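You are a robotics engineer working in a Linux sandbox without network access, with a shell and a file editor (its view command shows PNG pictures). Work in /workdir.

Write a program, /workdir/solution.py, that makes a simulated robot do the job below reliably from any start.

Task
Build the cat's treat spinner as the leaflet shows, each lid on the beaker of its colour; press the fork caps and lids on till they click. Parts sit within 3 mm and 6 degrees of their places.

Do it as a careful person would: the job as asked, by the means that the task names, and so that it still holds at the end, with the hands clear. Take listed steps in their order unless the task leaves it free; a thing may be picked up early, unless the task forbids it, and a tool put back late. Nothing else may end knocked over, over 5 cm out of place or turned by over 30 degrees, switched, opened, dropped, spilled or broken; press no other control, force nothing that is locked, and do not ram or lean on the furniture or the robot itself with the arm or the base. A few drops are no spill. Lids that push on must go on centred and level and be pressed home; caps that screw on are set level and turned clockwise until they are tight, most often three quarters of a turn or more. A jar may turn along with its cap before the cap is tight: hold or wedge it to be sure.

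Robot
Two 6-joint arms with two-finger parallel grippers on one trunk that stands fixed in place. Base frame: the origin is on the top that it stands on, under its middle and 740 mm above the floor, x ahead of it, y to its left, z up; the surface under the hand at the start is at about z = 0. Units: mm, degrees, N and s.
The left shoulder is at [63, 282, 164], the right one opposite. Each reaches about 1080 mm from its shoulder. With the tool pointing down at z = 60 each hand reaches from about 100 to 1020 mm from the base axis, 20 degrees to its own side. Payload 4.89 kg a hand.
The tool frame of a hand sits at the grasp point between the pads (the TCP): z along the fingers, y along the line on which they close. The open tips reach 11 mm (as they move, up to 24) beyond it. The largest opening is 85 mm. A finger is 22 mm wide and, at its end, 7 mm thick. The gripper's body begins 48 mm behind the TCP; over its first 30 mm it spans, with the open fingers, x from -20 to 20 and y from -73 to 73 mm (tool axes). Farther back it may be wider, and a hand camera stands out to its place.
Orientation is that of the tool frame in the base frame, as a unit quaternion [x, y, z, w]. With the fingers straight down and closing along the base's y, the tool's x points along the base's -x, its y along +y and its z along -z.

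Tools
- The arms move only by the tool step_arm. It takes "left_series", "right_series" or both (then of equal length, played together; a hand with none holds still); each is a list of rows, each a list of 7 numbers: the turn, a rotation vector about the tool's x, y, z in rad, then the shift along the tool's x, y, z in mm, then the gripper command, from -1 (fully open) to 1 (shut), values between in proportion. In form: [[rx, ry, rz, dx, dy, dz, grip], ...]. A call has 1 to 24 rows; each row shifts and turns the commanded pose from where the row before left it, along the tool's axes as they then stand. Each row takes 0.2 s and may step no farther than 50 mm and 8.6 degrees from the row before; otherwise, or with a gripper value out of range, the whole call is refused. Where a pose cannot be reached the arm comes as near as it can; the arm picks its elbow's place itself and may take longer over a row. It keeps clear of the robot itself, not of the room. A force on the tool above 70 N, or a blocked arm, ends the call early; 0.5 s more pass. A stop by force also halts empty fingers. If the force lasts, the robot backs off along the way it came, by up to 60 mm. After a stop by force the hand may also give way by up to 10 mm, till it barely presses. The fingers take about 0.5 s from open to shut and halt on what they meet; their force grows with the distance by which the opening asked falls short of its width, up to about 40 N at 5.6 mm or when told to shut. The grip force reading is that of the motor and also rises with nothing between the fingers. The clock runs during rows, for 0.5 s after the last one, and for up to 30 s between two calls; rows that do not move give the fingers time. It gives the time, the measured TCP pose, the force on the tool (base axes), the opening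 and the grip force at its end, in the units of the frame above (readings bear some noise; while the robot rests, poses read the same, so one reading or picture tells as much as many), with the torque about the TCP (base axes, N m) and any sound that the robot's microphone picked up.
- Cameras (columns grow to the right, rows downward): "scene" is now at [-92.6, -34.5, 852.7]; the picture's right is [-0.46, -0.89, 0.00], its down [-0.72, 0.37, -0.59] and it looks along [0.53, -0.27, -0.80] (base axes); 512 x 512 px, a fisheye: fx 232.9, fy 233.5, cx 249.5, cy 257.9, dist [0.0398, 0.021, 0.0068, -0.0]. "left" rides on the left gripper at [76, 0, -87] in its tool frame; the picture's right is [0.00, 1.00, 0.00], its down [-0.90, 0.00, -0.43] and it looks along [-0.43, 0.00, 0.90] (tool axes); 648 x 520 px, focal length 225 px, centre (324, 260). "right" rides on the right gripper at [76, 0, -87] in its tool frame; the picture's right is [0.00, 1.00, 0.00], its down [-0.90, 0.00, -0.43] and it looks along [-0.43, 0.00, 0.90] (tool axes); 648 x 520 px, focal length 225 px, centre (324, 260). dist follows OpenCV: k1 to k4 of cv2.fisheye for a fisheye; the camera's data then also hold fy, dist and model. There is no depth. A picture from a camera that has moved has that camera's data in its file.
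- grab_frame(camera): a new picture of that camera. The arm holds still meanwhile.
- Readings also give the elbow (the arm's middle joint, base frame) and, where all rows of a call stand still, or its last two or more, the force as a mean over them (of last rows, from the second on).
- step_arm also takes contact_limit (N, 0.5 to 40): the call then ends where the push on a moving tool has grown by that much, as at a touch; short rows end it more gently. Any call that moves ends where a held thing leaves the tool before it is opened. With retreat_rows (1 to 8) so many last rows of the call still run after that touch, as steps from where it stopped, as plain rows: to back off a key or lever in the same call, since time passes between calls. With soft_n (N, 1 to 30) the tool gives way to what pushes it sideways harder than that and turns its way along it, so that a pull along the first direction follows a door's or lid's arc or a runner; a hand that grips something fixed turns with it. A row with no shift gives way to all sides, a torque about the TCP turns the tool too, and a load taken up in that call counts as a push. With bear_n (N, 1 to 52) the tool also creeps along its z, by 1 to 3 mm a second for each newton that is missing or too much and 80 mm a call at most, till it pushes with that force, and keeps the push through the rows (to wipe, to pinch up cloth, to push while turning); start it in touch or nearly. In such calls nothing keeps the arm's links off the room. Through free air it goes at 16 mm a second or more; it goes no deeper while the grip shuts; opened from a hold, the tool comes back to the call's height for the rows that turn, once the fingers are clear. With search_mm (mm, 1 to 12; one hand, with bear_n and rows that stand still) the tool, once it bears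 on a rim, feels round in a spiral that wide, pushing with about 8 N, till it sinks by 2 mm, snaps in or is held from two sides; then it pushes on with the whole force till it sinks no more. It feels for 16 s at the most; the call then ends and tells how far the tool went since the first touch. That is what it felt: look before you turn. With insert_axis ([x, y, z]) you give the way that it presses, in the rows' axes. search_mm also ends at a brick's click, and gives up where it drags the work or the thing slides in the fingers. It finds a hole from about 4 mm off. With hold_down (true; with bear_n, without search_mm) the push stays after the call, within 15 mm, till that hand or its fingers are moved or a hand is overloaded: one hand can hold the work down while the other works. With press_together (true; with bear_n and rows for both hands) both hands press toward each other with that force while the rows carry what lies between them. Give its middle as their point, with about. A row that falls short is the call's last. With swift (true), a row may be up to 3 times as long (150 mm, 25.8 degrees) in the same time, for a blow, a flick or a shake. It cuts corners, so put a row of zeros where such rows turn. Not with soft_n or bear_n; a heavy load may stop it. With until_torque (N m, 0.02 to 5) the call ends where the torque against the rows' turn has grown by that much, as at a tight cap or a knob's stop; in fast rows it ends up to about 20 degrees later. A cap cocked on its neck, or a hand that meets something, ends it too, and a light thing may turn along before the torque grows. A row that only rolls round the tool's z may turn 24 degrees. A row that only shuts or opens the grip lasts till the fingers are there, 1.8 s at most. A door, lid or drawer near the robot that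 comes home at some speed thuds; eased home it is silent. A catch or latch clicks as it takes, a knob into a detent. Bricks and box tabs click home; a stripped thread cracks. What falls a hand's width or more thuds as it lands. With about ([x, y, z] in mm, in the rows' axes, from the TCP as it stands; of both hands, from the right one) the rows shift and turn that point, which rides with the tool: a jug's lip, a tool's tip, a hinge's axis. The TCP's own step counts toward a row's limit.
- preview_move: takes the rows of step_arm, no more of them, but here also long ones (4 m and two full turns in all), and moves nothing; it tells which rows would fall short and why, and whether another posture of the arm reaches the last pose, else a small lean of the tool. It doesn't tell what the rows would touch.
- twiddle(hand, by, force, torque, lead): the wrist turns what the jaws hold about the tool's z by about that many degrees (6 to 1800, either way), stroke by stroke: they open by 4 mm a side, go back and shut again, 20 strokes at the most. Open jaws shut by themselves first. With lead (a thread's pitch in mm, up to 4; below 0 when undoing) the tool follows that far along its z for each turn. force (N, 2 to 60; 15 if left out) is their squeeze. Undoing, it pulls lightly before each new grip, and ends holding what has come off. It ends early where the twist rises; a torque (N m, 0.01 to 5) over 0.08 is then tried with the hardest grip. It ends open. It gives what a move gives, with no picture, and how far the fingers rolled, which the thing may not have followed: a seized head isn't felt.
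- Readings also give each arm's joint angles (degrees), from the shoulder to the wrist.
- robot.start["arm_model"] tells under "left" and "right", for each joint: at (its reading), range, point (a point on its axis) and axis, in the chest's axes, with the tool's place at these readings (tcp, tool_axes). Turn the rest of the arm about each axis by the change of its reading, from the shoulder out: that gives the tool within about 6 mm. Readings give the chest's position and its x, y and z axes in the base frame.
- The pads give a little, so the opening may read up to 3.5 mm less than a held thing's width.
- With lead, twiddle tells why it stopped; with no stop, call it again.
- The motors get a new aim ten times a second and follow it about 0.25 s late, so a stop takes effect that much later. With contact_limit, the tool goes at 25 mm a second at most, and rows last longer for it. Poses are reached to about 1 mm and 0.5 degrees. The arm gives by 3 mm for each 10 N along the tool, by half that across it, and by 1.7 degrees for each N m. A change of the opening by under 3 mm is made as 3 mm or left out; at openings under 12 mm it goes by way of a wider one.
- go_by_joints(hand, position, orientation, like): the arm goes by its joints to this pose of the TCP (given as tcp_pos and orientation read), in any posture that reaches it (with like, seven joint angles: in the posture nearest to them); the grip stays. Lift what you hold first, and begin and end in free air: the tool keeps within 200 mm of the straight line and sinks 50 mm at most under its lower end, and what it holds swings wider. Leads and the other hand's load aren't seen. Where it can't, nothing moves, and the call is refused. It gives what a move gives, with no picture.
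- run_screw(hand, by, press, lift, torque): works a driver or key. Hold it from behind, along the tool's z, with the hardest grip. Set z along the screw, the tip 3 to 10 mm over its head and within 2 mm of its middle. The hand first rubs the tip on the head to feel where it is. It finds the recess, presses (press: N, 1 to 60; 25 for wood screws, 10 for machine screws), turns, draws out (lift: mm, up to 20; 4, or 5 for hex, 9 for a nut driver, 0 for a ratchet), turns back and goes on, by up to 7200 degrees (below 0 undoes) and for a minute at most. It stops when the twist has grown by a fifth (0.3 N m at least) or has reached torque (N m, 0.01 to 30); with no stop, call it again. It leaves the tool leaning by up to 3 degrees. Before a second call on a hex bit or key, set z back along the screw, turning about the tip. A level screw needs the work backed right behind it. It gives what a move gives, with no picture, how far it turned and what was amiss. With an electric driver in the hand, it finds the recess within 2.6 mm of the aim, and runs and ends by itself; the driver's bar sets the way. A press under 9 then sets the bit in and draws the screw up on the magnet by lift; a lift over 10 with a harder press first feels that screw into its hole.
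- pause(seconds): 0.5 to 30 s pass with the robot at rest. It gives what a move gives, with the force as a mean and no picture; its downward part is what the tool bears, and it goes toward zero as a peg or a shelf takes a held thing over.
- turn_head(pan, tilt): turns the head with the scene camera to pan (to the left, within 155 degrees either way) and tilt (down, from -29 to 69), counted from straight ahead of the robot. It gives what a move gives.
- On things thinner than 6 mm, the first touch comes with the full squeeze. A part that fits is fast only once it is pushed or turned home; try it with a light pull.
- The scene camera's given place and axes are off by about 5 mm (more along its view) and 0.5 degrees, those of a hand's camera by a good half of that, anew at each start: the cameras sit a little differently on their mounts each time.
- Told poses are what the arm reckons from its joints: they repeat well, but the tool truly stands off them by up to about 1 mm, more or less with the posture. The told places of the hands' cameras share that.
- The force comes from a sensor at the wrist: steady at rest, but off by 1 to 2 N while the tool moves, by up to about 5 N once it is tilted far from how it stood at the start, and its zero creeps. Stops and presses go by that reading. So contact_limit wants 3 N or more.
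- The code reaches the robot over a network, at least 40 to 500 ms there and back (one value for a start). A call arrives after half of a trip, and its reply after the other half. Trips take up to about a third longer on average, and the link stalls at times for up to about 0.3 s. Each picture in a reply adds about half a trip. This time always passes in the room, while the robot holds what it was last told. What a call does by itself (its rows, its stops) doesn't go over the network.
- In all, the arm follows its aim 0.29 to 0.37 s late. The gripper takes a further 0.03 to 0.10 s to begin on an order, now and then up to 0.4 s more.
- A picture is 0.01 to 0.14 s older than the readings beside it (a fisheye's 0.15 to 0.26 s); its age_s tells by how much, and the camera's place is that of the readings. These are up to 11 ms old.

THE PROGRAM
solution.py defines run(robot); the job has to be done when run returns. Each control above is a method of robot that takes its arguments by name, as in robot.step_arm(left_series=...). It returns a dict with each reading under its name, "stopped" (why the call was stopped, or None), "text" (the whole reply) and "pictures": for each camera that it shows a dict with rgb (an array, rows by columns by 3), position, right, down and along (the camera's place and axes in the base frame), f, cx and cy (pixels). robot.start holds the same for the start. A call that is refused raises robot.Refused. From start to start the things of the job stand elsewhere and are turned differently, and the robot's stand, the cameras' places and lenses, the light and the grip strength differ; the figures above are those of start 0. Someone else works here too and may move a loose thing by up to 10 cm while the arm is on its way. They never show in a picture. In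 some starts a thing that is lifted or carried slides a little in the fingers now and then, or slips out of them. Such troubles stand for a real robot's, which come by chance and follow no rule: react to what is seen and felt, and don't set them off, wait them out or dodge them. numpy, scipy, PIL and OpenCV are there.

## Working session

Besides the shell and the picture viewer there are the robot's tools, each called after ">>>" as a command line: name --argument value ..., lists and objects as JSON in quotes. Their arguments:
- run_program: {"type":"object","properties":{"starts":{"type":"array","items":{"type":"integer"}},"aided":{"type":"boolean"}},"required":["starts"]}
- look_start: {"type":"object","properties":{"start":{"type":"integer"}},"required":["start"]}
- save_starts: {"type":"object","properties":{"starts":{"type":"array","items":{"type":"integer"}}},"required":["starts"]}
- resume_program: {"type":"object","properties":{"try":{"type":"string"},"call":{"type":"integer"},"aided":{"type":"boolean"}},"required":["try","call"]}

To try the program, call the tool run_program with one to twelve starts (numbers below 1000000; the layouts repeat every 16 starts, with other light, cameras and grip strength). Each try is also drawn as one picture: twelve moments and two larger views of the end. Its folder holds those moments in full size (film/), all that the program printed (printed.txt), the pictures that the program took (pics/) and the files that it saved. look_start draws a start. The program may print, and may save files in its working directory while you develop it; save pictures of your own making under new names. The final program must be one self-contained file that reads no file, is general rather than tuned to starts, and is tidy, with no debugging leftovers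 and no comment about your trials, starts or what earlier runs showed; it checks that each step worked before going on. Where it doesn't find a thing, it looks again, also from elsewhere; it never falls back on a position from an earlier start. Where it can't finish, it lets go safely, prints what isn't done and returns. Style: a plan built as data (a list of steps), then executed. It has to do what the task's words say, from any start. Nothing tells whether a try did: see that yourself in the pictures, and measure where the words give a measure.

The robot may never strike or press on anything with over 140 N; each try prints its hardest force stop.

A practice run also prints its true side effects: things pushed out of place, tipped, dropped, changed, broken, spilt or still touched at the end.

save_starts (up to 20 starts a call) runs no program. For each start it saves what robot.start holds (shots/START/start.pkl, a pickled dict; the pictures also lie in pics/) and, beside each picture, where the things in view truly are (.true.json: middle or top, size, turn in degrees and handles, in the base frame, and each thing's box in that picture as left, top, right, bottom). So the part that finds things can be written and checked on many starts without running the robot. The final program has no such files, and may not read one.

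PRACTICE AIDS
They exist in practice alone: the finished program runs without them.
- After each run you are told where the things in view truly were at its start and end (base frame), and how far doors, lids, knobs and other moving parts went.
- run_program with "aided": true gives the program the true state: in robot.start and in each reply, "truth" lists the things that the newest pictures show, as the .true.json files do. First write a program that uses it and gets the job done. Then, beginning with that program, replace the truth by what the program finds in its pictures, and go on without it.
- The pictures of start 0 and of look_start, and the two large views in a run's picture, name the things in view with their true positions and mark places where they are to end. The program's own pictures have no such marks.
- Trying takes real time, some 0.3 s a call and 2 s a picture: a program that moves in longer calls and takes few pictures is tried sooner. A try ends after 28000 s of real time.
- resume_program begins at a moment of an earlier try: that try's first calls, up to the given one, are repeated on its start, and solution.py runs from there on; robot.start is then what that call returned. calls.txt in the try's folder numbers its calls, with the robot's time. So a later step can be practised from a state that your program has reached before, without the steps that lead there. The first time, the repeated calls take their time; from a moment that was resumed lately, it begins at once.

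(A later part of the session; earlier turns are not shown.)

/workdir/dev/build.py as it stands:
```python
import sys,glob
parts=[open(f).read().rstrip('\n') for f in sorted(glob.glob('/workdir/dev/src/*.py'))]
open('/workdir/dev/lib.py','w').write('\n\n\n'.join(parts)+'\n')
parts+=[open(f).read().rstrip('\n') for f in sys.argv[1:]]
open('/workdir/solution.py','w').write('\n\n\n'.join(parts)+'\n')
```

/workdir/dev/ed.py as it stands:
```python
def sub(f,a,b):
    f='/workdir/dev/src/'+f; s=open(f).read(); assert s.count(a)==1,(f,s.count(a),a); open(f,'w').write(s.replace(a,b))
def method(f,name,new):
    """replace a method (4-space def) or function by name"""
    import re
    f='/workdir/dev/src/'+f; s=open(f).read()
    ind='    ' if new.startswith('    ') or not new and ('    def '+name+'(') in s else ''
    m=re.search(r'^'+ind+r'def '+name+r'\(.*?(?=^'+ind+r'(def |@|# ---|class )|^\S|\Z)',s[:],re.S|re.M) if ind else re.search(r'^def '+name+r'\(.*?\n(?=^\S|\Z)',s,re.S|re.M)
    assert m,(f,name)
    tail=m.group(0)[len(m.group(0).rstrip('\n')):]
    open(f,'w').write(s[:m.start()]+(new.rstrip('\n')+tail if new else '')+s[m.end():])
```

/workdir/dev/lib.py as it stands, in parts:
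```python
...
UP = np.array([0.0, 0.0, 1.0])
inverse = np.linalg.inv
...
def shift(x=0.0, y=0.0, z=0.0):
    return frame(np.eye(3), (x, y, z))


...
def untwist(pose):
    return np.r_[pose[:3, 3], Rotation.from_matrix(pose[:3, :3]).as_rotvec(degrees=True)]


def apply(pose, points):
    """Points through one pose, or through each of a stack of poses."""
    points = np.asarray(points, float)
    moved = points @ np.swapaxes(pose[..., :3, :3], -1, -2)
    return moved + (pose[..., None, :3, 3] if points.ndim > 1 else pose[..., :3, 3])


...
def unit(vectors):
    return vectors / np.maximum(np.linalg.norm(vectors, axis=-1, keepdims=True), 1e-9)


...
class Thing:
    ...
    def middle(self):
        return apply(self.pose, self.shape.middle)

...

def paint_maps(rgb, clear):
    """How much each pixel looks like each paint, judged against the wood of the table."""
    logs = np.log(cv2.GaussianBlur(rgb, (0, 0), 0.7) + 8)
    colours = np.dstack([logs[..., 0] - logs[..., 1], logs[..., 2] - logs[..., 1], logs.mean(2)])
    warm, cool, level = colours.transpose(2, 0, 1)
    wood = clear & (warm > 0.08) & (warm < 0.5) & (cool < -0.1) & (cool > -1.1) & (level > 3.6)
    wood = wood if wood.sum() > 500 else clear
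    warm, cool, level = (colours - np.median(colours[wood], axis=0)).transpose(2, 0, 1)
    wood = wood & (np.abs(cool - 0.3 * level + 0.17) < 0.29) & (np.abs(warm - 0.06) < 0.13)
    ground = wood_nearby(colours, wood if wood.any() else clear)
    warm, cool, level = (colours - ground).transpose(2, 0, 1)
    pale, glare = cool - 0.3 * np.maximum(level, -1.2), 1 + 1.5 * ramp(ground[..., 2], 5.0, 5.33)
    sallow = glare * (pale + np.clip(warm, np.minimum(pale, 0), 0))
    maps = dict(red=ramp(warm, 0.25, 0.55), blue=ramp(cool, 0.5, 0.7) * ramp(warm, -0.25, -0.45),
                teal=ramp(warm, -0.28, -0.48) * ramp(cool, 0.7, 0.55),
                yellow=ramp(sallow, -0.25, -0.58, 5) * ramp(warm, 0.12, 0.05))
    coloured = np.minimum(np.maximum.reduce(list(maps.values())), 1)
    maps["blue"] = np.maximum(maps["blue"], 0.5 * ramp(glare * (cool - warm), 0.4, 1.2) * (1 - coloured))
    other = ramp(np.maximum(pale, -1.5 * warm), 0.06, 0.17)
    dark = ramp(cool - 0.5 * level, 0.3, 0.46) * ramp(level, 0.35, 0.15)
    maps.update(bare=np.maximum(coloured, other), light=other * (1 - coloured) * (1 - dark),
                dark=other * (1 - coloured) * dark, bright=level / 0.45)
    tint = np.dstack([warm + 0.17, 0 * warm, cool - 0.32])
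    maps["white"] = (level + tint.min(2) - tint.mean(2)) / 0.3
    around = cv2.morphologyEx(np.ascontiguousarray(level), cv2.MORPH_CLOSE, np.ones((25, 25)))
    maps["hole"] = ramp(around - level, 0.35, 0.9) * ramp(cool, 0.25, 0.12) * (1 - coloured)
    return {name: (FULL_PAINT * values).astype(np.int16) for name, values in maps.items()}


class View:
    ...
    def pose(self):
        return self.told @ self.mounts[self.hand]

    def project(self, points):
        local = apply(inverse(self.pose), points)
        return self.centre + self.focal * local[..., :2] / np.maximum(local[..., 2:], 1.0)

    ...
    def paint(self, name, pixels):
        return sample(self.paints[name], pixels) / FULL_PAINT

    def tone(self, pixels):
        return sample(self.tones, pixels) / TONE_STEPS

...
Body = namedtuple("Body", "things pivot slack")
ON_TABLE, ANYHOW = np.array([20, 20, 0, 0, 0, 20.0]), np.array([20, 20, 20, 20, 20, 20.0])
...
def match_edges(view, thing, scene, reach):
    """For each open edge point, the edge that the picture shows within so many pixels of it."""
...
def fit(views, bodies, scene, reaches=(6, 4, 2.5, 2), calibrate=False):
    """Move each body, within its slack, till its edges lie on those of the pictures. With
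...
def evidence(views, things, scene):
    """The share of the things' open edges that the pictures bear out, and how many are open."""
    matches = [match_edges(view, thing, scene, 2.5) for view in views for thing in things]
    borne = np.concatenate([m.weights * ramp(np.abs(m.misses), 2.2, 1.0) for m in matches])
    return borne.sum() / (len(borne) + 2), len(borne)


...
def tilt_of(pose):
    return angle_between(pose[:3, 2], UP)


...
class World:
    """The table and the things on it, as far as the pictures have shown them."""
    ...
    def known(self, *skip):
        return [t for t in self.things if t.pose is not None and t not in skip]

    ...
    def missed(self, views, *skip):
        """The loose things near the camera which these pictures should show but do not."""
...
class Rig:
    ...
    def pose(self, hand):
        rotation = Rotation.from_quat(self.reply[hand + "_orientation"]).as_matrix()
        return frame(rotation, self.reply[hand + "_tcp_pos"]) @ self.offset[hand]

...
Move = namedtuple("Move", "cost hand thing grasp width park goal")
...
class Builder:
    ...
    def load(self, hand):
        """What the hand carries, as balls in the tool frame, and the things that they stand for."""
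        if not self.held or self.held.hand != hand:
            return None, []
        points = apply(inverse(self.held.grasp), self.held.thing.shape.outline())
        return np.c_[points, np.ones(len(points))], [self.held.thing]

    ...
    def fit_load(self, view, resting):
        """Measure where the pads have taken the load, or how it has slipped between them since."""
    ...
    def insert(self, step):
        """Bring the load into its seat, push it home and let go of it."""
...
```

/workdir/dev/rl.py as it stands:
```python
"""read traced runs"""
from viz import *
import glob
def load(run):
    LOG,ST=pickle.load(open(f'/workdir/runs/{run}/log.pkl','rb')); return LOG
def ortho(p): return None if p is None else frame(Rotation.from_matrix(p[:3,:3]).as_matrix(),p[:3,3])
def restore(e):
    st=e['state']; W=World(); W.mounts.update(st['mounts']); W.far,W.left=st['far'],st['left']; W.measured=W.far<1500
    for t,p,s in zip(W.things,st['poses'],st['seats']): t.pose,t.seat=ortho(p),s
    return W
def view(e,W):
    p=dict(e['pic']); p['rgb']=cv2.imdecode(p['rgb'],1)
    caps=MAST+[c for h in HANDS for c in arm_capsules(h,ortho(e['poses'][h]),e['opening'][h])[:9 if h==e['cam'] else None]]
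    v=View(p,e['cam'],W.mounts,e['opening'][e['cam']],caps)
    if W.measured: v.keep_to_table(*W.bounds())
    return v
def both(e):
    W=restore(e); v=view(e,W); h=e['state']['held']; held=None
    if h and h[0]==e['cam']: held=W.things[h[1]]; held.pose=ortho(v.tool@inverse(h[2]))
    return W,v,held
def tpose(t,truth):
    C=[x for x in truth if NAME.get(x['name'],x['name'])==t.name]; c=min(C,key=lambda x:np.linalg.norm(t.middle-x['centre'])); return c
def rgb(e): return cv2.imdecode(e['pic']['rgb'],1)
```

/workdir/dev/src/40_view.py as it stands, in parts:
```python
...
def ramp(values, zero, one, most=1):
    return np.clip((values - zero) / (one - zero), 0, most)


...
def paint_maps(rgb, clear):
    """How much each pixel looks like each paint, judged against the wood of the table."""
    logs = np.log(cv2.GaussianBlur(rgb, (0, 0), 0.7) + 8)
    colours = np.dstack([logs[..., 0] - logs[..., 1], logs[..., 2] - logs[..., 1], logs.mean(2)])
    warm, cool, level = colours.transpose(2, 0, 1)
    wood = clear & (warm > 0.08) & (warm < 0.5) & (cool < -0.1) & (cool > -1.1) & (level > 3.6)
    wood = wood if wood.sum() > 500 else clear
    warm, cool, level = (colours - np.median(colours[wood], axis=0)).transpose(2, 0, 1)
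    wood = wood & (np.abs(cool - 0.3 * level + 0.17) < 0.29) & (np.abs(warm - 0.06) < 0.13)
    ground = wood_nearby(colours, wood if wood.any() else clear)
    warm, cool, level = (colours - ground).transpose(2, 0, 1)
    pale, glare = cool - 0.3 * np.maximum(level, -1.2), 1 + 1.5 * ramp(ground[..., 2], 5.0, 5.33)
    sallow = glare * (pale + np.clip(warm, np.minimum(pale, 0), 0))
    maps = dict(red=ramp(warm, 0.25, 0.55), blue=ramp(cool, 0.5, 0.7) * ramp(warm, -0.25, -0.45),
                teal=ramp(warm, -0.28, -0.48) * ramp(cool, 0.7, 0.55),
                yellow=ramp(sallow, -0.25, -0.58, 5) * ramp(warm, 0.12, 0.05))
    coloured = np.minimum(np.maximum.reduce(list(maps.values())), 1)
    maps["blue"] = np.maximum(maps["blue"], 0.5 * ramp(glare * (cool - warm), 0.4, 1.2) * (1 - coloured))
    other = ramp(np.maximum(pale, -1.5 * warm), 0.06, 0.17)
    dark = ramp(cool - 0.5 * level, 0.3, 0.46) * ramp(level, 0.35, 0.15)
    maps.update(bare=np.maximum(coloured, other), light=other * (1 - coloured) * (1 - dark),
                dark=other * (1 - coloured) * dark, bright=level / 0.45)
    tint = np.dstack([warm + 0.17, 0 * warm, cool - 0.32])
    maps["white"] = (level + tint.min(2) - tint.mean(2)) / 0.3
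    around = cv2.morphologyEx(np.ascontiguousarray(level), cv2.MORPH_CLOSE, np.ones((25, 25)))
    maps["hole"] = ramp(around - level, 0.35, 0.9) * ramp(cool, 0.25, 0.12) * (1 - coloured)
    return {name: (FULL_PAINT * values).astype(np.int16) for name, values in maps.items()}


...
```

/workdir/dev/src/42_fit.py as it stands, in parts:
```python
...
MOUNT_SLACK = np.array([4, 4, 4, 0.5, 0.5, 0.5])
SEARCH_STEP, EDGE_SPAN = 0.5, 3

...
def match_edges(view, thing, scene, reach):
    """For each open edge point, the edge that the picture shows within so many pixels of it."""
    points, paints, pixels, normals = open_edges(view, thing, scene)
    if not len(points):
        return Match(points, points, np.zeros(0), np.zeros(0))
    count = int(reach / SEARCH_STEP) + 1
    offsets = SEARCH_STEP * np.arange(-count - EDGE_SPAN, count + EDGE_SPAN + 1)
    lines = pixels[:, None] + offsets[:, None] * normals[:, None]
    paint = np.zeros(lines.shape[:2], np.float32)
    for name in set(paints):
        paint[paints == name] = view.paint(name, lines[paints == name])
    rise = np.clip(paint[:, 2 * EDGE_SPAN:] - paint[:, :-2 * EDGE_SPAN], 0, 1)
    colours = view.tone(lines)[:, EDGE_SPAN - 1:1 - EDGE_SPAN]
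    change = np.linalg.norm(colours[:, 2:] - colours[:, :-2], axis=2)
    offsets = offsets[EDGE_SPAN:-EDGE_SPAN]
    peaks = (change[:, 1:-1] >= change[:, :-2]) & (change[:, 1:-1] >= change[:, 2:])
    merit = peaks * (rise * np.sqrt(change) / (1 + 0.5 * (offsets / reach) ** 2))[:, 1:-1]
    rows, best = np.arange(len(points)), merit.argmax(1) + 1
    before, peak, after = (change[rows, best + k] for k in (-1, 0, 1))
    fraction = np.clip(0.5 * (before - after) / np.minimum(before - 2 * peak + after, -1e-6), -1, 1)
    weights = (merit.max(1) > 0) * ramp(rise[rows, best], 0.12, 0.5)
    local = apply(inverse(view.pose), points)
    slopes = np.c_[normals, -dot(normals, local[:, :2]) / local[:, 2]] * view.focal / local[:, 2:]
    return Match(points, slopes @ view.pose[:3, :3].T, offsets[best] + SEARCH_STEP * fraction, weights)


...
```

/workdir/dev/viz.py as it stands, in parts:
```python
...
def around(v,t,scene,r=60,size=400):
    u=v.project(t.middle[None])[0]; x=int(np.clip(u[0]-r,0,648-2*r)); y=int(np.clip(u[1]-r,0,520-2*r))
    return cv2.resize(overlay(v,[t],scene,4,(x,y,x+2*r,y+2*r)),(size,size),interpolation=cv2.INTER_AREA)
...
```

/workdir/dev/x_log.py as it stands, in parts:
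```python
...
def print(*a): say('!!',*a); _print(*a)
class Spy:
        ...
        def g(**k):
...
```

View /workdir/view/a.png

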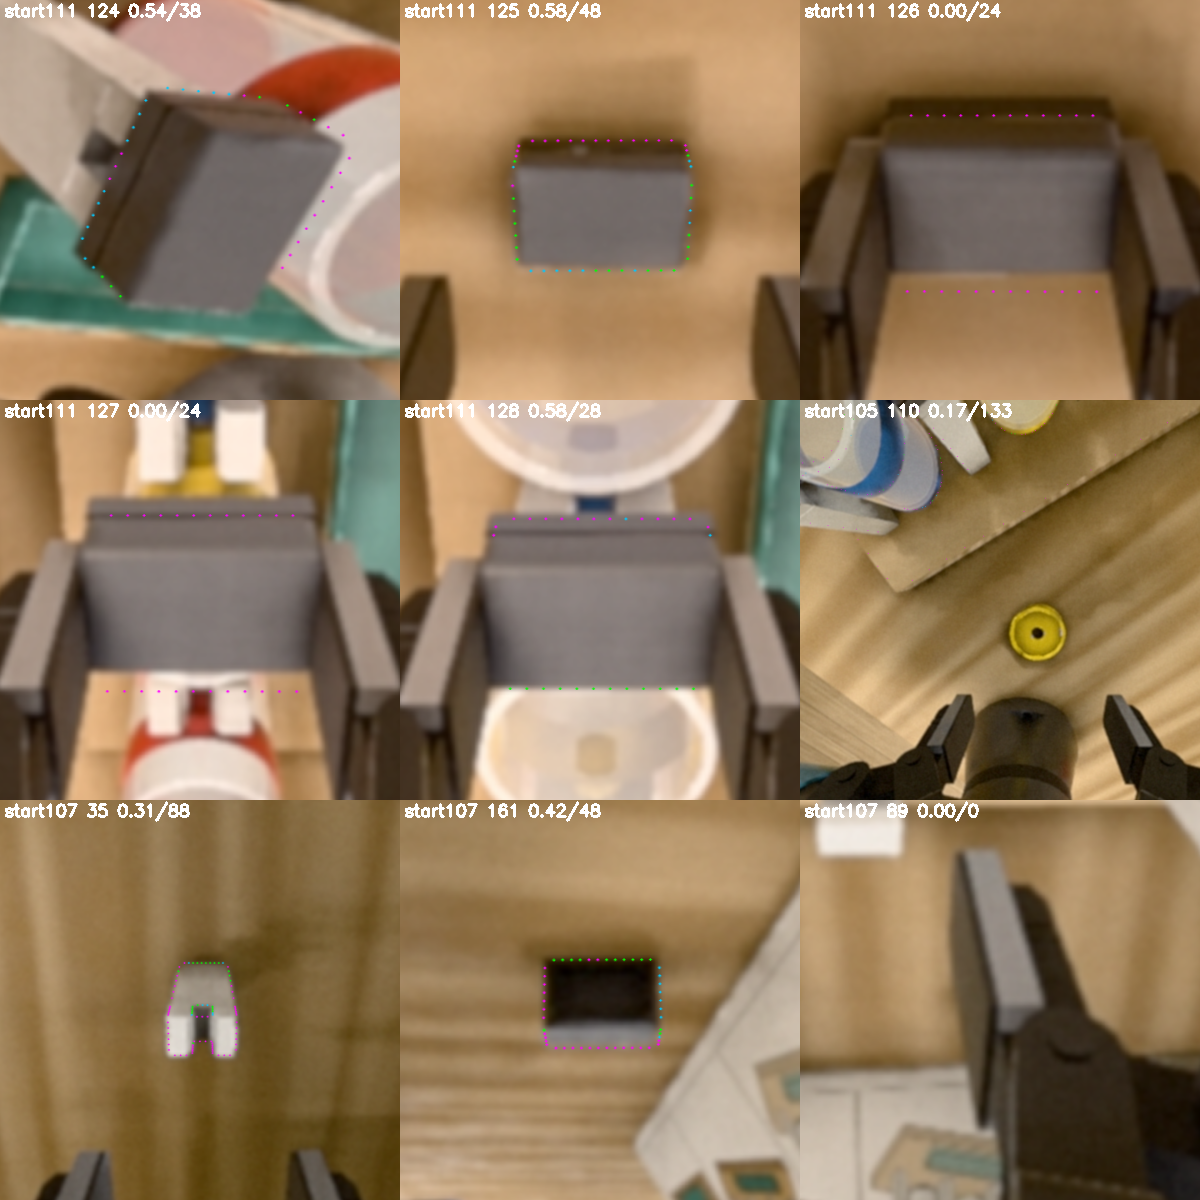

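```bash
cd /workdir; cat dev/t_paint.sh dev/t_paint.py; cat dev/t_load.py
```

```text
cd /workdir; rm -f /tmp/ev_*; export OMP_NUM_THREADS=1 OPENBLAS_NUM_THREADS=1
timeout 500 python3 dev/t_paint.py 028_start1 028_start5 028_start6 028_start13 & timeout 500 python3 dev/t_paint.py 028_start4 028_start7 028_start14 028_start15; wait
python3 - <<'PY'
import pickle,glob,numpy as np
D=[x for f in glob.glob('/tmp/ev_*') for x in pickle.load(open(f,'rb'))]
for n in sorted({d[0] for d in D}):
    R=[d for d in D if d[0]==n]; a=np.array([d[3:] for d in R]); R.sort(key=lambda d:d[3])
    print('%-13s n=%3d ev'%(n,len(R)),np.percentile(a[:,0],[0,3,10,50]).round(2),'err',np.percentile(a[:,1],[50,95]).round(1),'false',np.percentile(a[:,2],[50,95,100]).round(2),[(d[1][9:],d[2]) for d in R[:4]])
PY
"""evidence of loose things at their (true) places in near views; and at false places. usage: t_paint.py RUN.. ; writes /tmp/ev_RUN.pkl"""
from rl import *
for run in sys.argv[1:]:
    L=load(run); out=[]
    for i,e in enumerate(L):
        if e['name'] in('survey','insert') or e['state']['held']: continue
        W,v,h=both(e)
        for t in W.known():
            if t.kind in('leaflet',) or t.seat is not None or np.linalg.norm(t.middle-v.pose[:3,3])>400: continue
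            C=[x for x in e['truth'] if NAME.get(x['name'],x['name'])==t.name and np.linalg.norm(t.middle-x['centre'])<5 and x['tilt']<2]
            if not C or tilt_of(t.pose)>2: continue
            if evidence([v],[t],W.known())[1]<20: continue
            p=t.pose; fit([v],[loose(t)],W.known(),(5,3,2)); ev,n=evidence([v],[t],W.known()); err=np.linalg.norm((t.middle-C[0]['centre'])[:2])
            fa=0
            if t.kind!='base':
                t.pose=shift(70,40)@p; fit([v],[loose(t)],W.known(),(9,5,3)); fa,m=evidence([v],[t],W.known()); fa*=m>20
            t.pose=p; out.append((t.name,run,i,ev,err,fa))
    pickle.dump(out,open(f'/tmp/ev_{run}.pkl','wb'))
from rl import *
class B(Builder):
    def __init__(s): pass
for run in sys.argv[1:]:
    L=load(run); g=None; out=[]
    for i,e in enumerate(L):
        h=e['state']['held']
        if not h or h[0]!=e['cam']: g=None; continue
        W,v,t=both(e); b=B(); b.world=W
        if g is None: g='ref'; continue
        if isinstance(g,str): g=h[2]
        b.held=Move(0,h[0],t,g,h[3],None,None); t.pose=ortho(v.tool@inverse(g)); m0=evidence([v],[t],W.known())[0]
        b.fit_load(v,None); d=untwist(g@inverse(b.held.grasp)); g=b.held.grasp
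        try: c=tpose(t,e['truth']); er=np.r_[t.middle-c['centre'],0 if t.kind=='lid' else (yaw_of(t.pose)-c['yaw']+90)%180-90,tilt_of(t.pose)-c['tilt']]
        except (ValueError,TypeError): er=np.zeros(5)
        if np.abs(d[[0,1,3,4,5]]).max()>.6 or abs(d[2])>2 or np.abs(er[[2,3,4]]).max()>2: print(run,i,t.name,'d',d.round(1),'ev %.2f>%.2f'%(m0,evidence([v],[t],W.known())[0]),'err',er.round(1))
```

```bash
cd /workdir; cat > dev/t_px.py <<'EOF'
"""t_px.py run:pic:name : features along a column through the thing"""
from rl import *
import lib
def feats(rgb,clear):
    src=__import__('inspect').getsource(lib.paint_maps).replace('    return {name','    return warm,cool,level,pale,ground[...,2],{name'); d=dict(vars(lib)); exec(src,d); return d['paint_maps'](rgb,clear)
for a in sys.argv[1:]:
    run,n,name,*r=a.split(':'); e=load(run)[int(n)-1]; W,v,held=both(e)
    t=held if name=='held' else min([t for t in W.known() if t.name.replace(' ','')==name],key=lambda t:np.linalg.norm(t.middle-v.tool[:3,3]))
    px=v.project(apply(t.pose,t.shape.corners)); x=int(px[:,0].mean()+(int(r[0]) if r else 0)); im=rgb(e)[:424].astype(np.float32); w,c,l,p,g,M=feats(im,view(e,World()).clear>0)
    print(a,'ground',g[int(px[:,1].mean()),x].round(2))
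    for y in np.linspace(px[:,1].min()-5,px[:,1].max()+5,13).astype(int): print('  ',y,im[y,x].astype(int),'w%.2f c%.2f l%.2f p%.2f'%(w[y,x],c[y,x],l[y,x],p[y,x]),{k:round(M[k][y,x]/256,1) for k in ('bare','light','dark','blue','teal','yellow') if M[k][y,x]>12})
EOF
python3 dev/t_px.py 030_start111:125:cap:8 030_start107:35:upright:10 030_start107:161:cap | sed 's/np.float64//g'
```

```text
030_start111:125:cap:8 ground 4.72
   241 [121  83  41] w0.04 c-0.16 l-0.35 p-0.05 {}
   245 [90 60 21] w0.06 c-0.35 l-0.68 p-0.15 {}
   249 [50 31 11] w0.08 c-0.26 l-1.17 p0.09 {'bare': (0.3), 'light': (0.2)}
   253 [70 51 35] w-0.04 c0.17 l-0.68 p0.37 {'bare': (1.0), 'dark': (1.0)}
   258 [90 81 78] w-0.21 c0.45 l-0.21 p0.52 {'bare': (1.0), 'dark': (1.0), 'blue': (0.2)}
   262 [94 86 83] w-0.23 c0.45 l-0.16 p0.50 {'bare': (1.0), 'dark': (1.0), 'blue': (0.2)}
   266 [92 84 81] w-0.23 c0.45 l-0.17 p0.50 {'bare': (1.0), 'dark': (1.0), 'blue': (0.2)}
   270 [95 86 84] w-0.22 c0.45 l-0.17 p0.50 {'bare': (1.0), 'dark': (1.0), 'blue': (0.2)}
   274 [92 83 81] w-0.22 c0.44 l-0.20 p0.50 {'bare': (1.0), 'dark': (1.0), 'blue': (0.2)}
   278 [97 88 85] w-0.22 c0.43 l-0.19 p0.48 {'bare': (1.0), 'dark': (1.0), 'blue': (0.2)}
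   282 [101  92  88] w-0.21 c0.41 l-0.16 p0.46 {'bare': (1.0), 'dark': (1.0), 'blue': (0.1)}
   286 [148 115  86] w-0.07 c0.18 l-0.02 p0.19 {'bare': (1.0), 'light': (1.0)}
   290 [157 114  70] w-0.00 c-0.01 l-0.06 p0.01 {}
030_start107:35:upright:10 ground 4.2
   197 [88 65 29] w-0.00 c-0.04 l-0.14 p0.00 {}
   202 [68 48 16] w0.01 c-0.10 l-0.37 p0.01 {}
   206 [96 83 66] w-0.14 c0.47 l0.22 p0.40 {'bare': (1.0), 'light': (0.8), 'dark': (0.2), 'blue': (0.1)}
   210 [126 114  98] w-0.18 c0.55 l0.54 p0.39 {'bare': (1.0), 'light': (1.0), 'blue': (0.2)}
   215 [145 132 117] w-0.19 c0.59 l0.70 p0.37 {'bare': (1.0), 'light': (1.0), 'blue': (0.2)}
   219 [140 128 113] w-0.20 c0.59 l0.68 p0.39 {'bare': (1.0), 'light': (1.0), 'blue': (0.2)}
   223 [142 130 115] w-0.20 c0.60 l0.70 p0.39 {'bare': (1.0), 'light': (1.0), 'blue': (0.2)}
   227 [170 159 147] w-0.23 c0.66 l0.92 p0.38 {'bare': (1.0), 'light': (1.0), 'blue': (0.3)}
   232 [207 201 191] w-0.26 c0.69 l1.14 p0.35 {'bare': (1.0), 'light': (1.0), 'blue': (0.3)}
   236 [209 202 193] w-0.25 c0.71 l1.15 p0.36 {'bare': (1.0), 'light': (1.0), 'blue': (0.3)}
   240 [208 201 190] w-0.25 c0.71 l1.15 p0.36 {'bare': (1.0), 'light': (1.0), 'blue': (0.3)}
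   245 [154 142 125] w-0.20 c0.65 l0.80 p0.41 {'bare': (1.0), 'light': (1.0), 'blue': (0.3)}
   249 [100  74  33] w-0.01 c0.09 l0.08 p0.06 {}
030_start107:161:cap ground 4.63
   210 [107  75  34] w0.06 c-0.23 l-0.37 p-0.12 {}
   213 [89 61 22] w0.07 c-0.35 l-0.58 p-0.17 {}
   216 [30 17  0] w0.13 c-0.49 l-1.52 p-0.13 {}
   219 [7 2 0] w0.07 c0.22 l-2.20 p0.58 {'bare': (1.0), 'dark': (1.0)}
   222 [16 12  7] w-0.05 c0.17 l-1.73 p0.53 {'bare': (1.0), 'dark': (1.0)}
   225 [20 14  8] w-0.02 c0.18 l-1.57 p0.54 {'bare': (1.0), 'dark': (1.0)}
   228 [23 16 11] w-0.01 c0.20 l-1.48 p0.56 {'bare': (1.0), 'dark': (1.0)}
   231 [20 13  8] w0.00 c0.17 l-1.57 p0.53 {'bare': (1.0), 'dark': (1.0)}
   234 [48 45 43] w-0.19 c0.42 l-0.69 p0.63 {'bare': (1.0), 'dark': (1.0), 'blue': (0.1)}
   237 [113 110 109] w-0.22 c0.44 l0.09 p0.42 {'bare': (1.0), 'light': (0.4), 'dark': (0.6), 'blue': (0.2)}
   240 [118 111 104] w-0.18 c0.37 l0.11 p0.34 {'bare': (1.0), 'light': (0.9), 'dark': (0.1), 'blue': (0.1)}
   243 [133 101  68] w-0.00 c0.09 l-0.00 p0.09 {'bare': (0.2), 'light': (0.2)}
   246 [157 122  83] w-0.01 c0.06 l0.13 p0.02 {}
```

```bash
cd /workdir; cat > /tmp/d1.py <<'EOF'
import sys; sys.path.insert(0,'/workdir/dev')
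from rl import *
L=load('030_start107'); tiles=[]
for n in (35,64,69,79):
    e=L[n-1]; W,v,h=both(e); t=min([t for t in W.known() if t.kind=='upright'],key=lambda t:np.linalg.norm(t.middle[:2]-(511,583)))
    p=t.pose; fit([v],[Body([t],shift(*t.middle),ON_TABLE)],W.known(),(9,5,3,2)); print(n,evidence([v],[t],W.known()),untwist(inverse(p)@t.pose).round(1),t.middle.round(1),tpose(t,e['truth'])['centre'],[x.name for x in W.missed([v])])
    m=match_edges(v,t,W.known(),2.5); print('   w',m.weights.round(1)[::3],'\n   m',m.misses.round(1)[::3])
    tiles.append(around(v,t,W.known(),30,300))
print({h:untwist(m).round(1) for h,m in W.mounts.items()})
for n in (18,28,73,89):
  for k in range(n-4,n):
    e=L[k]; W,v,h=both(e); c=[t for t in W.known() if t.kind=='cap' and np.linalg.norm(t.middle[:2]-(462,305))<10]
    if c and np.linalg.norm(c[0].middle-v.pose[:3,3])<400:
        ev=evidence([v],c,W.known())
        if ev[0]<.4 and ev[1]>10: print(k+1,'cap',ev); tiles.append(around(v,c[0],W.known(),30,300))
while len(tiles)%4: tiles.append(tiles[0]*0)
cv2.imwrite('/workdir/view/a.png',np.vstack([np.hstack(tiles[i:i+4]) for i in range(0,min(len(tiles),8),4)])[...,::-1])
EOF
python3 /tmp/d1.py | sed 's/np.float64//g'; head -2 runs/030_start107/trace.txt | cut -c1-400
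```

```text
35 ((0.2881861087889116), 88) [-0.9  0.4 -0.  -0.   0.  -0.2] [511.6 582.6  56.5] [512.0, 582.0, 57.0] ['upright']
   w [1.  0.8 1.  0.  0.  0.1 1.  0.  0.3 0.  0.  0.  0.  0.  0.  0.  0.  0.  0.  0.  0.  0.  0.  0.  1.  1.  1.  1.  1.  0. ] 
   m [ 0.1 -0.1 -0.1 -3.  -0.1 -0.4 -0.1  0.3  2.7 -3.  -0.7  0.1 -0.5  0.  -2.   1.5  1.5  0.3  1.8 -0.3 -2.  -0.2 -0.5  0.4 -1.  -0.3  0.  -0.4 -0.6 -0.4]
64 ((0.3309919094919394), 88) [ 7.4 -0.9 -0.  -0.  -0.   0.8] [504.6 583.4  56.5] [512.0, 582.0, 57.0] []
   w [0.5 1.  0.1 0.  0.3 0.7 1.  0.  0.3 0.  0.  0.5 0.1 0.1 0.2 1.  0.2 0.2 0.  0.  0.5 0.  0.  0.1 1.  1.  1.  1.  1.  0.5] 
   m [ 2.4 -0.8 -0.6 -2.6  0.4  2.4  2.5 -1.2 -1.1 -2.  -0.2 -0.  -0.8 -0.3  0.   0.6  0.4  1.1 -0.9 -3.  -0.9 -0.4 -2.  -1.3 -1.6 -1.4  1.9 -0.  -0.   1. ]
69 ((0.2590207222675386), 88) [ 0.1  6.  -0.   0.   0.   0.2] [511.1 577.2  56.5] [512.0, 582.0, 57.0] ['upright']
   w [1.  1.  0.  0.  0.2 0.  0.  1.  0.  0.  0.  0.  0.9 0.  0.  0.  0.  0.  0.7 1.  0.  0.1 0.  0.  0.  0.  1.  1.  1.  1. ] 
   m [ 0.2 -0.1 -2.8 -2.   1.  -2.  -2.7  0.1 -2.7 -2.  -3.  -3.  -1.6 -2.   0.2 -1.3 -2.9 -3.  -0.4  1.3 -1.3  0.1  0.4 -2.  -2.  -2.  -1.4 -0.4 -0.3  0.1]
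79 ((0.44237836028382993), 62) [ 0.3 -0.5  0.  -0.   0.  -0. ] [510.8 584.2  56.5] [512.0, 582.0, 57.0] []
   w [0.2 1.  1.  0.7 0.5 1.  0.  0.  0.  0.  0.6 0.4 0.  0.1 0.  0.  0.2 1.  0.  0.3 0.7] 
   m [-1.7  0.1 -0.2  0.1  0.1 -1.3 -0.6 -3.  -3.   0.5 -0.1 -0.2  2.6 -1.5 -0.9  0.3 -0.6 -0.4 -2.  -1.  -1.8]
{'left': array([ 0.6, -1.6,  3.8, -0.4,  0.4,  0. ]), 'right': array([ 1.1, -1. ,  0.8, -0.2, -0.1,  0.2])}
18 cap ((0.22734017365774817), 48)
 examine [509.9, 577.5, 57.8] pic 14 call 34
survey 18 t=138 782.0 746.0 {'left': [0.6, -1.6, 3.8, -0.4, 0.4, 0.0], 'right': [1.1, -1.0, 0.8, -0.2, -0.1, 0.2]} lost ['cap']
```

View /workdir/view/a.png

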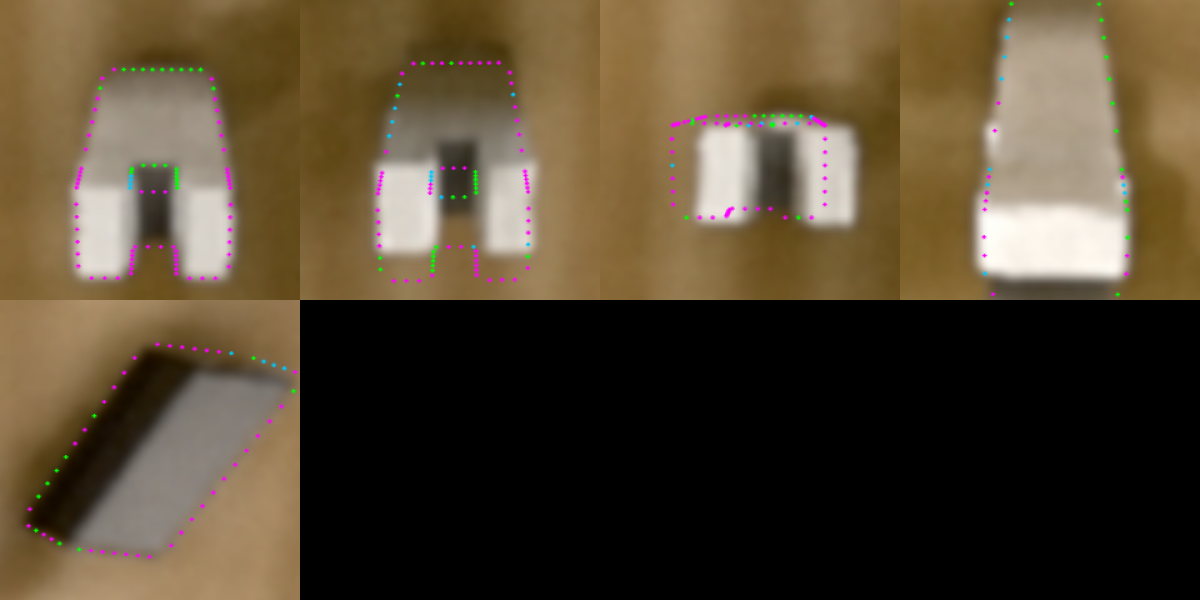

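```bash
cd /workdir; cat > dev/t_paint.sh <<'EOF'
cd /workdir; rm -f /tmp/ev_*; export OMP_NUM_THREADS=1 OPENBLAS_NUM_THREADS=1
timeout 500 python3 dev/t_paint.py 028_start{1,5,6,13} 030_start{101,102,107,108} & timeout 500 python3 dev/t_paint.py 028_start{4,7,14,15} 030_start{104,105,106,111}; wait
python3 - <<'PY'
import pickle,glob,numpy as np
D=[x for f in glob.glob('/tmp/ev_*') for x in pickle.load(open(f,'rb'))]
for n in sorted({d[0] for d in D}):
    R=[d for d in D if d[0]==n]; a=np.array([d[3:] for d in R]); R.sort(key=lambda d:d[3])
    print('%-13s n=%3d ev'%(n,len(R)),np.percentile(a[:,0],[0,3,10,50]).round(2),'err',np.percentile(a[:,1],[50,95,99]).round(1),'false',np.percentile(a[:,2],[50,95,100]).round(2),' '.join('%s:%d'%(d[1][9:],d[2]+1) for d in R[:3]))
PY
EOF
sed -i 's/fit(\[v\],\[loose(t)\],W.known(),(5,3,2)); ev,n/fit([v],[loose(t)],W.known(),(9,5,3,2)); ev,n/' dev/t_paint.py; time bash dev/t_paint.sh
```

```text
base          n=467 ev [0.36 0.64 0.72 0.87] err [1.1 2.4 5.3] false [0. 0. 0.] 7:116 13:96 102:93
blue beaker   n=102 ev [0.22 0.54 0.58 0.68] err [1.2 2.4 2.9] false [0.08 0.16 0.24] 14:38 102:52 102:53
blue lid      n=145 ev [0.37 0.57 0.71 0.87] err [1.2 2.7 3.1] false [0.   0.   0.24] 104:67 111:120 104:68
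cap           n=897 ev [0.23 0.45 0.57 0.79] err [1.1 2.8 7.2] false [0.   0.01 0.77] 105:45 102:76 105:27
red beaker    n=116 ev [0.62 0.66 0.68 0.78] err [1.2 2.6 5.1] false [0.07 0.16 0.21] 7:60 7:85 15:96
red lid       n=160 ev [0.42 0.54 0.66 0.86] err [1.2 2.5 5.4] false [0.   0.   0.15] 107:135 111:135 111:163
trough        n= 61 ev [0.67 0.71 0.78 0.89] err [1.1 1.9 2.3] false [0.1  0.32 0.37] 15:22 7:15 7:16
upright       n=424 ev [0.18 0.42 0.54 0.76] err [ 1.1  4.  10.5] false [0.07 0.25 0.67] 14:25 107:69 104:44
yellow beaker n=141 ev [0.45 0.52 0.61 0.71] err [ 1.2  6.6 10.4] false [0.08 0.15 0.23] 107:101 111:34 105:21
yellow lid    n=184 ev [0.23 0.47 0.57 0.84] err [1.3 3.8 5.7] false [0.   0.   0.21] 111:120 13:113 111:51
real	2m4.708s
user	3m44.259s
sys	0m0.983s
```

```bash
cd /workdir; cp -r dev/src /tmp/src_before; cat > /tmp/e5.py <<'EOF'
import sys; sys.path.insert(0,'/workdir/dev')
from ed import *
sub('42_fit.py','''    offsets = SEARCH_STEP * np.arange(-count - EDGE_SPAN, count + EDGE_SPAN + 1)
''','''    offsets = SEARCH_STEP * np.arange(-count - WIDE_SPAN, count + WIDE_SPAN + 1)
''')
sub('42_fit.py','''    rise = np.clip(paint[:, 2 * EDGE_SPAN:] - paint[:, :-2 * EDGE_SPAN], 0, 1)
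    colours = view.tone(lines)[:, EDGE_SPAN - 1:1 - EDGE_SPAN]
    change = np.linalg.norm(colours[:, 2:] - colours[:, :-2], axis=2)
    offsets = offsets[EDGE_SPAN:-EDGE_SPAN]
''','''    far_out, out, within, far_within = (paint[:, WIDE_SPAN + k:][:, :2 * count + 1]
                                        for k in (-WIDE_SPAN, -EDGE_SPAN, EDGE_SPAN, WIDE_SPAN))
    rise = np.clip(np.maximum(within - out, 0.5 * (np.maximum(within, far_within) - np.minimum(out, far_out))), 0, 1)
    colours = view.tone(lines)[:, WIDE_SPAN - 1:1 - WIDE_SPAN]
    change = np.linalg.norm(colours[:, 2:] - colours[:, :-2], axis=2)
    offsets = offsets[WIDE_SPAN:-WIDE_SPAN]
''')
sub('42_fit.py','SEARCH_STEP, EDGE_SPAN = 0.5, 3','SEARCH_STEP, EDGE_SPAN, WIDE_SPAN = 0.5, 3, 7')
EOF
python3 /tmp/e5.py; python3 dev/build.py; bash dev/t_paint.sh
```

```text
base          n=467 ev [0.38 0.64 0.72 0.88] err [1.1 2.4 5.3] false [0. 0. 0.] 7:116 13:96 102:93
blue beaker   n=102 ev [0.52 0.61 0.65 0.78] err [1.3 2.5 3. ] false [0.09 0.19 0.26] 102:52 102:53 13:72
blue lid      n=145 ev [0.4  0.62 0.79 0.9 ] err [1.2 2.7 3.1] false [0.   0.01 0.27] 104:67 104:68 111:120
cap           n=897 ev [0.35 0.56 0.69 0.9 ] err [1.1 2.4 4.7] false [0.   0.02 0.75] 111:22 102:76 111:54
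red beaker    n=116 ev [0.62 0.66 0.69 0.79] err [1.2 2.6 4.9] false [0.08 0.17 0.21] 7:60 13:37 7:85
red lid       n=160 ev [0.39 0.53 0.71 0.89] err [1.3 2.7 5.4] false [0.   0.   0.15] 107:135 106:51 111:135
trough        n= 61 ev [0.65 0.73 0.78 0.9 ] err [1.1 2.  2.3] false [0.12 0.32 0.37] 15:22 7:15 7:16
upright       n=424 ev [0.34 0.62 0.74 0.86] err [1.1 2.7 9. ] false [0.07 0.26 0.55] 7:16 4:32 4:28
yellow beaker n=141 ev [0.49 0.59 0.64 0.74] err [ 1.2  6.3 10.4] false [0.08 0.16 0.2 ] 107:101 105:58 105:21
yellow lid    n=184 ev [0.2  0.53 0.68 0.88] err [1.3 3.9 5.4] false [0.   0.   0.23] 111:120 13:113 111:51
```

```bash
cd /workdir; cat > /tmp/e6.py <<'EOF'
import sys; sys.path.insert(0,'/workdir/dev')
from ed import *
sub('40_view.py','''    maps.update(bare=np.maximum(coloured, other), light=other * (1 - coloured) * (1 - dark),
                dark=other * (1 - coloured) * dark, bright=level / 0.45)
''','''    grey, black = other * (1 - coloured), ramp(level, -0.8, -1.2)
    maps.update(bare=np.maximum(coloured, other), light=grey * (1 - dark), bright=level / 0.45,
                dark=np.maximum(grey * np.maximum(dark, 0.45 * ramp(level, 0.7, 0.4)), 0.4 * black))
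''')
EOF
python3 /tmp/e6.py; python3 dev/build.py; bash dev/t_paint.sh | grep -E "^cap"; python3 - <<'PY'
import pickle,glob
D=[x for f in glob.glob('/tmp/ev_*') for x in pickle.load(open(f,'rb'))]
print([(d[0],d[1][4:],d[2]+1,round(float(d[3]),2),round(float(d[4]),1)) for d in sorted(D,key=lambda d:-d[4])[:26]])
print([(d[0],d[1][4:],d[2]+1,round(float(d[5]),2)) for d in sorted(D,key=lambda d:-d[5])[:8]])
PY
```

```text
cap           n=897 ev [0.47 0.67 0.76 0.91] err [1.  2.2 3.1] false [0.   0.04 0.35] 111:70 13:84 13:90
[('upright', 'start4', 15, 0.66, 20.9), ('upright', 'start4', 32, 0.49, 15.5), ('yellow beaker', 'start14', 25, 0.74, 12.3), ('yellow beaker', 'start102', 53, 0.78, 10.9), ('upright', 'start6', 16, 0.57, 9.9), ('yellow beaker', 'start15', 56, 0.62, 9.6), ('yellow beaker', 'start111', 34, 0.62, 9.5), ('upright', 'start1', 23, 0.62, 9.2), ('base', 'start7', 116, 0.38, 9.1), ('upright', 'start15', 34, 0.82, 9.0), ('yellow beaker', 'start107', 34, 0.82, 8.6), ('upright', 'start7', 15, 0.74, 8.6), ('base', 'start13', 96, 0.43, 8.5), ('base', 'start7', 51, 0.59, 8.1), ('yellow beaker', 'start111', 44, 0.73, 7.9), ('upright', 'start102', 16, 0.63, 7.2), ('upright', 'start107', 38, 0.72, 7.0), ('yellow beaker', 'start104', 37, 0.64, 6.9), ('red lid', 'start7', 64, 0.73, 6.9), ('upright', 'start101', 21, 0.82, 6.9), ('upright', 'start5', 34, 0.54, 6.9), ('cap', 'start15', 32, 0.69, 6.4), ('yellow beaker', 'start102', 45, 0.72, 6.3), ('yellow beaker', 'start14', 54, 0.63, 6.2), ('base', 'start107', 154, 0.74, 6.1), ('yellow beaker', 'start111', 33, 0.78, 5.7)]
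[('upright', 'start1', 30, 0.55), ('upright', 'start105', 29, 0.52), ('upright', 'start14', 43, 0.5), ('upright', 'start14', 37, 0.5), ('upright', 'start14', 44, 0.44), ('upright', 'start4', 27, 0.42), ('upright', 'start14', 42, 0.41), ('trough', 'start15', 21, 0.37)]
```

```bash
cd /workdir; cat > dev/t_load.py <<'EOF'
"""replay in-hand measuring, with the grasp put off sideways at first; errors at the last picture"""
from rl import *
class B(Builder):
    def __init__(s): pass
out=[]
for run in sys.argv[1:]:
    L=load(run); seqs=[]; on=False
    for i,e in enumerate(L):
        h=e['state']['held']
        if not h or h[0]!=e['cam']: on=False; continue
        if not on: seqs.append([]); on=True
        seqs[-1].append(i)
    for seq in seqs:
        if len(seq)<2 or L[seq[0]]['name']!='take': continue
        S=[both(L[i]) for i in seq[:3]]; h=L[seq[0]]['state']['held']
        for off in (0,3.5,-3.5):
            W,v,t=S[0]; across=unit(np.cross(v.tool[:3,1],UP)); rest=shift(*(off*across))@ortho(L[seq[0]]['state']['poses'][h[1]])
            g=inverse(shift(*(off*across))@v.tool@inverse(h[2]))@v.tool
            for k,(W,v,t) in enumerate(S):
                b=B(); b.world=W; b.held=Move(0,h[0],t,g,h[3],None,None); t.pose=ortho(v.tool@inverse(g)); b.fit_load(v,None if k else rest); g=b.held.grasp
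            try: c=tpose(t,L[seq[k]]['truth'])
            except ValueError: continue
            d=t.middle-c['centre']; out.append((t.kind,off,run,seq[k]+1,np.linalg.norm(d[:2]),abs(d[2]),abs(tilt_of(t.pose)-c['tilt']),evidence([v],[t],W.known())[0]))
pickle.dump(out,open(f'/tmp/ld_{sys.argv[1]}.pkl','wb'))
EOF
cat > dev/t_load.sh <<'EOF'
cd /workdir; rm -f /tmp/ld_*; export OMP_NUM_THREADS=1 OPENBLAS_NUM_THREADS=1
timeout 550 python3 dev/t_load.py 028_start{1,5,6,13} 030_start{101,102,107,108} & timeout 550 python3 dev/t_load.py 028_start{4,7,14,15} 030_start{104,105,106,111}; wait
python3 - <<'PY'
import pickle,glob,numpy as np
D=[x for f in glob.glob('/tmp/ld_*') for x in pickle.load(open(f,'rb'))]
for n in sorted({d[0] for d in D}):
  for o in (0,1):
    R=[d for d in D if d[0]==n and (d[1]!=0)==o]; a=np.array([d[4:] for d in R]); R.sort(key=lambda d:-max(d[4],d[5]/2))
    print('%-8s'%n,'off' if o else '   ','n=%3d xy'%len(R),np.percentile(a[:,0],[50,95,100]).round(1),'z',np.percentile(a[:,1],[50,95,100]).round(1),'tilt',np.percentile(a[:,2],[95,100]).round(1),'ev',np.percentile(a[:,3],[0,5,50]).round(2),' '.join('%s:%d'%(d[2][9:],d[3]) for d in R[:3]))
PY
EOF
time bash dev/t_load.sh
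```

```text
beaker       n= 53 xy [1.1 2.1 2.9] z [0.3 0.8 1.4] tilt [0.8 4.9] ev [0.41 0.62 0.8 ] 7:72 13:71 13:65
beaker   off n=106 xy [1.1 2.1 2.9] z [0.4 0.9 1.5] tilt [0.8 4.9] ev [0.4  0.62 0.8 ] 7:72 7:72 13:71
cap          n= 66 xy [0.9 1.7 2.2] z [0.5 2.3 4.5] tilt [  0.8 179.7] ev [0.41 0.56 0.78] 107:196 102:91 107:153
cap      off n=132 xy [1.  4.7 7.3] z [ 0.6  6.8 14. ] tilt [  0.8 179.7] ev [0.31 0.45 0.75] 111:128 106:73 5:85
lid          n= 42 xy [1.1 2.2 2.4] z [0.4 4.3 5.2] tilt [ 0.8 42.9] ev [0.52 0.61 0.87] 5:124 13:118 15:100
lid      off n= 84 xy [1.2 3.7 6.1] z [ 0.5  4.9 10.9] tilt [ 0.8 42.9] ev [0.34 0.58 0.84] 104:109 5:124 105:143
trough       n= 16 xy [1.  1.9 2. ] z [0.3 1.5 1.5] tilt [0.8 0.9] ev [0.69 0.7  0.86] 13:29 6:19 107:27
trough   off n= 32 xy [2.9 4.9 5.3] z [0.5 5.3 7.3] tilt [0.8 1. ] ev [0.38 0.52 0.7 ] 13:29 4:19 106:19
upright      n= 70 xy [1.  1.9 3.2] z [0.4 2.7 6.7] tilt [0.8 2.7] ev [0.58 0.68 0.84] 107:98 107:110 111:49
upright  off n=140 xy [1.  2.4 3.2] z [0.5 2.7 7. ] tilt [0.8 2.7] ev [0.58 0.66 0.84] 107:98 107:98 107:110
real	1m58.486s
user	3m50.613s
sys	0m0.790s
```

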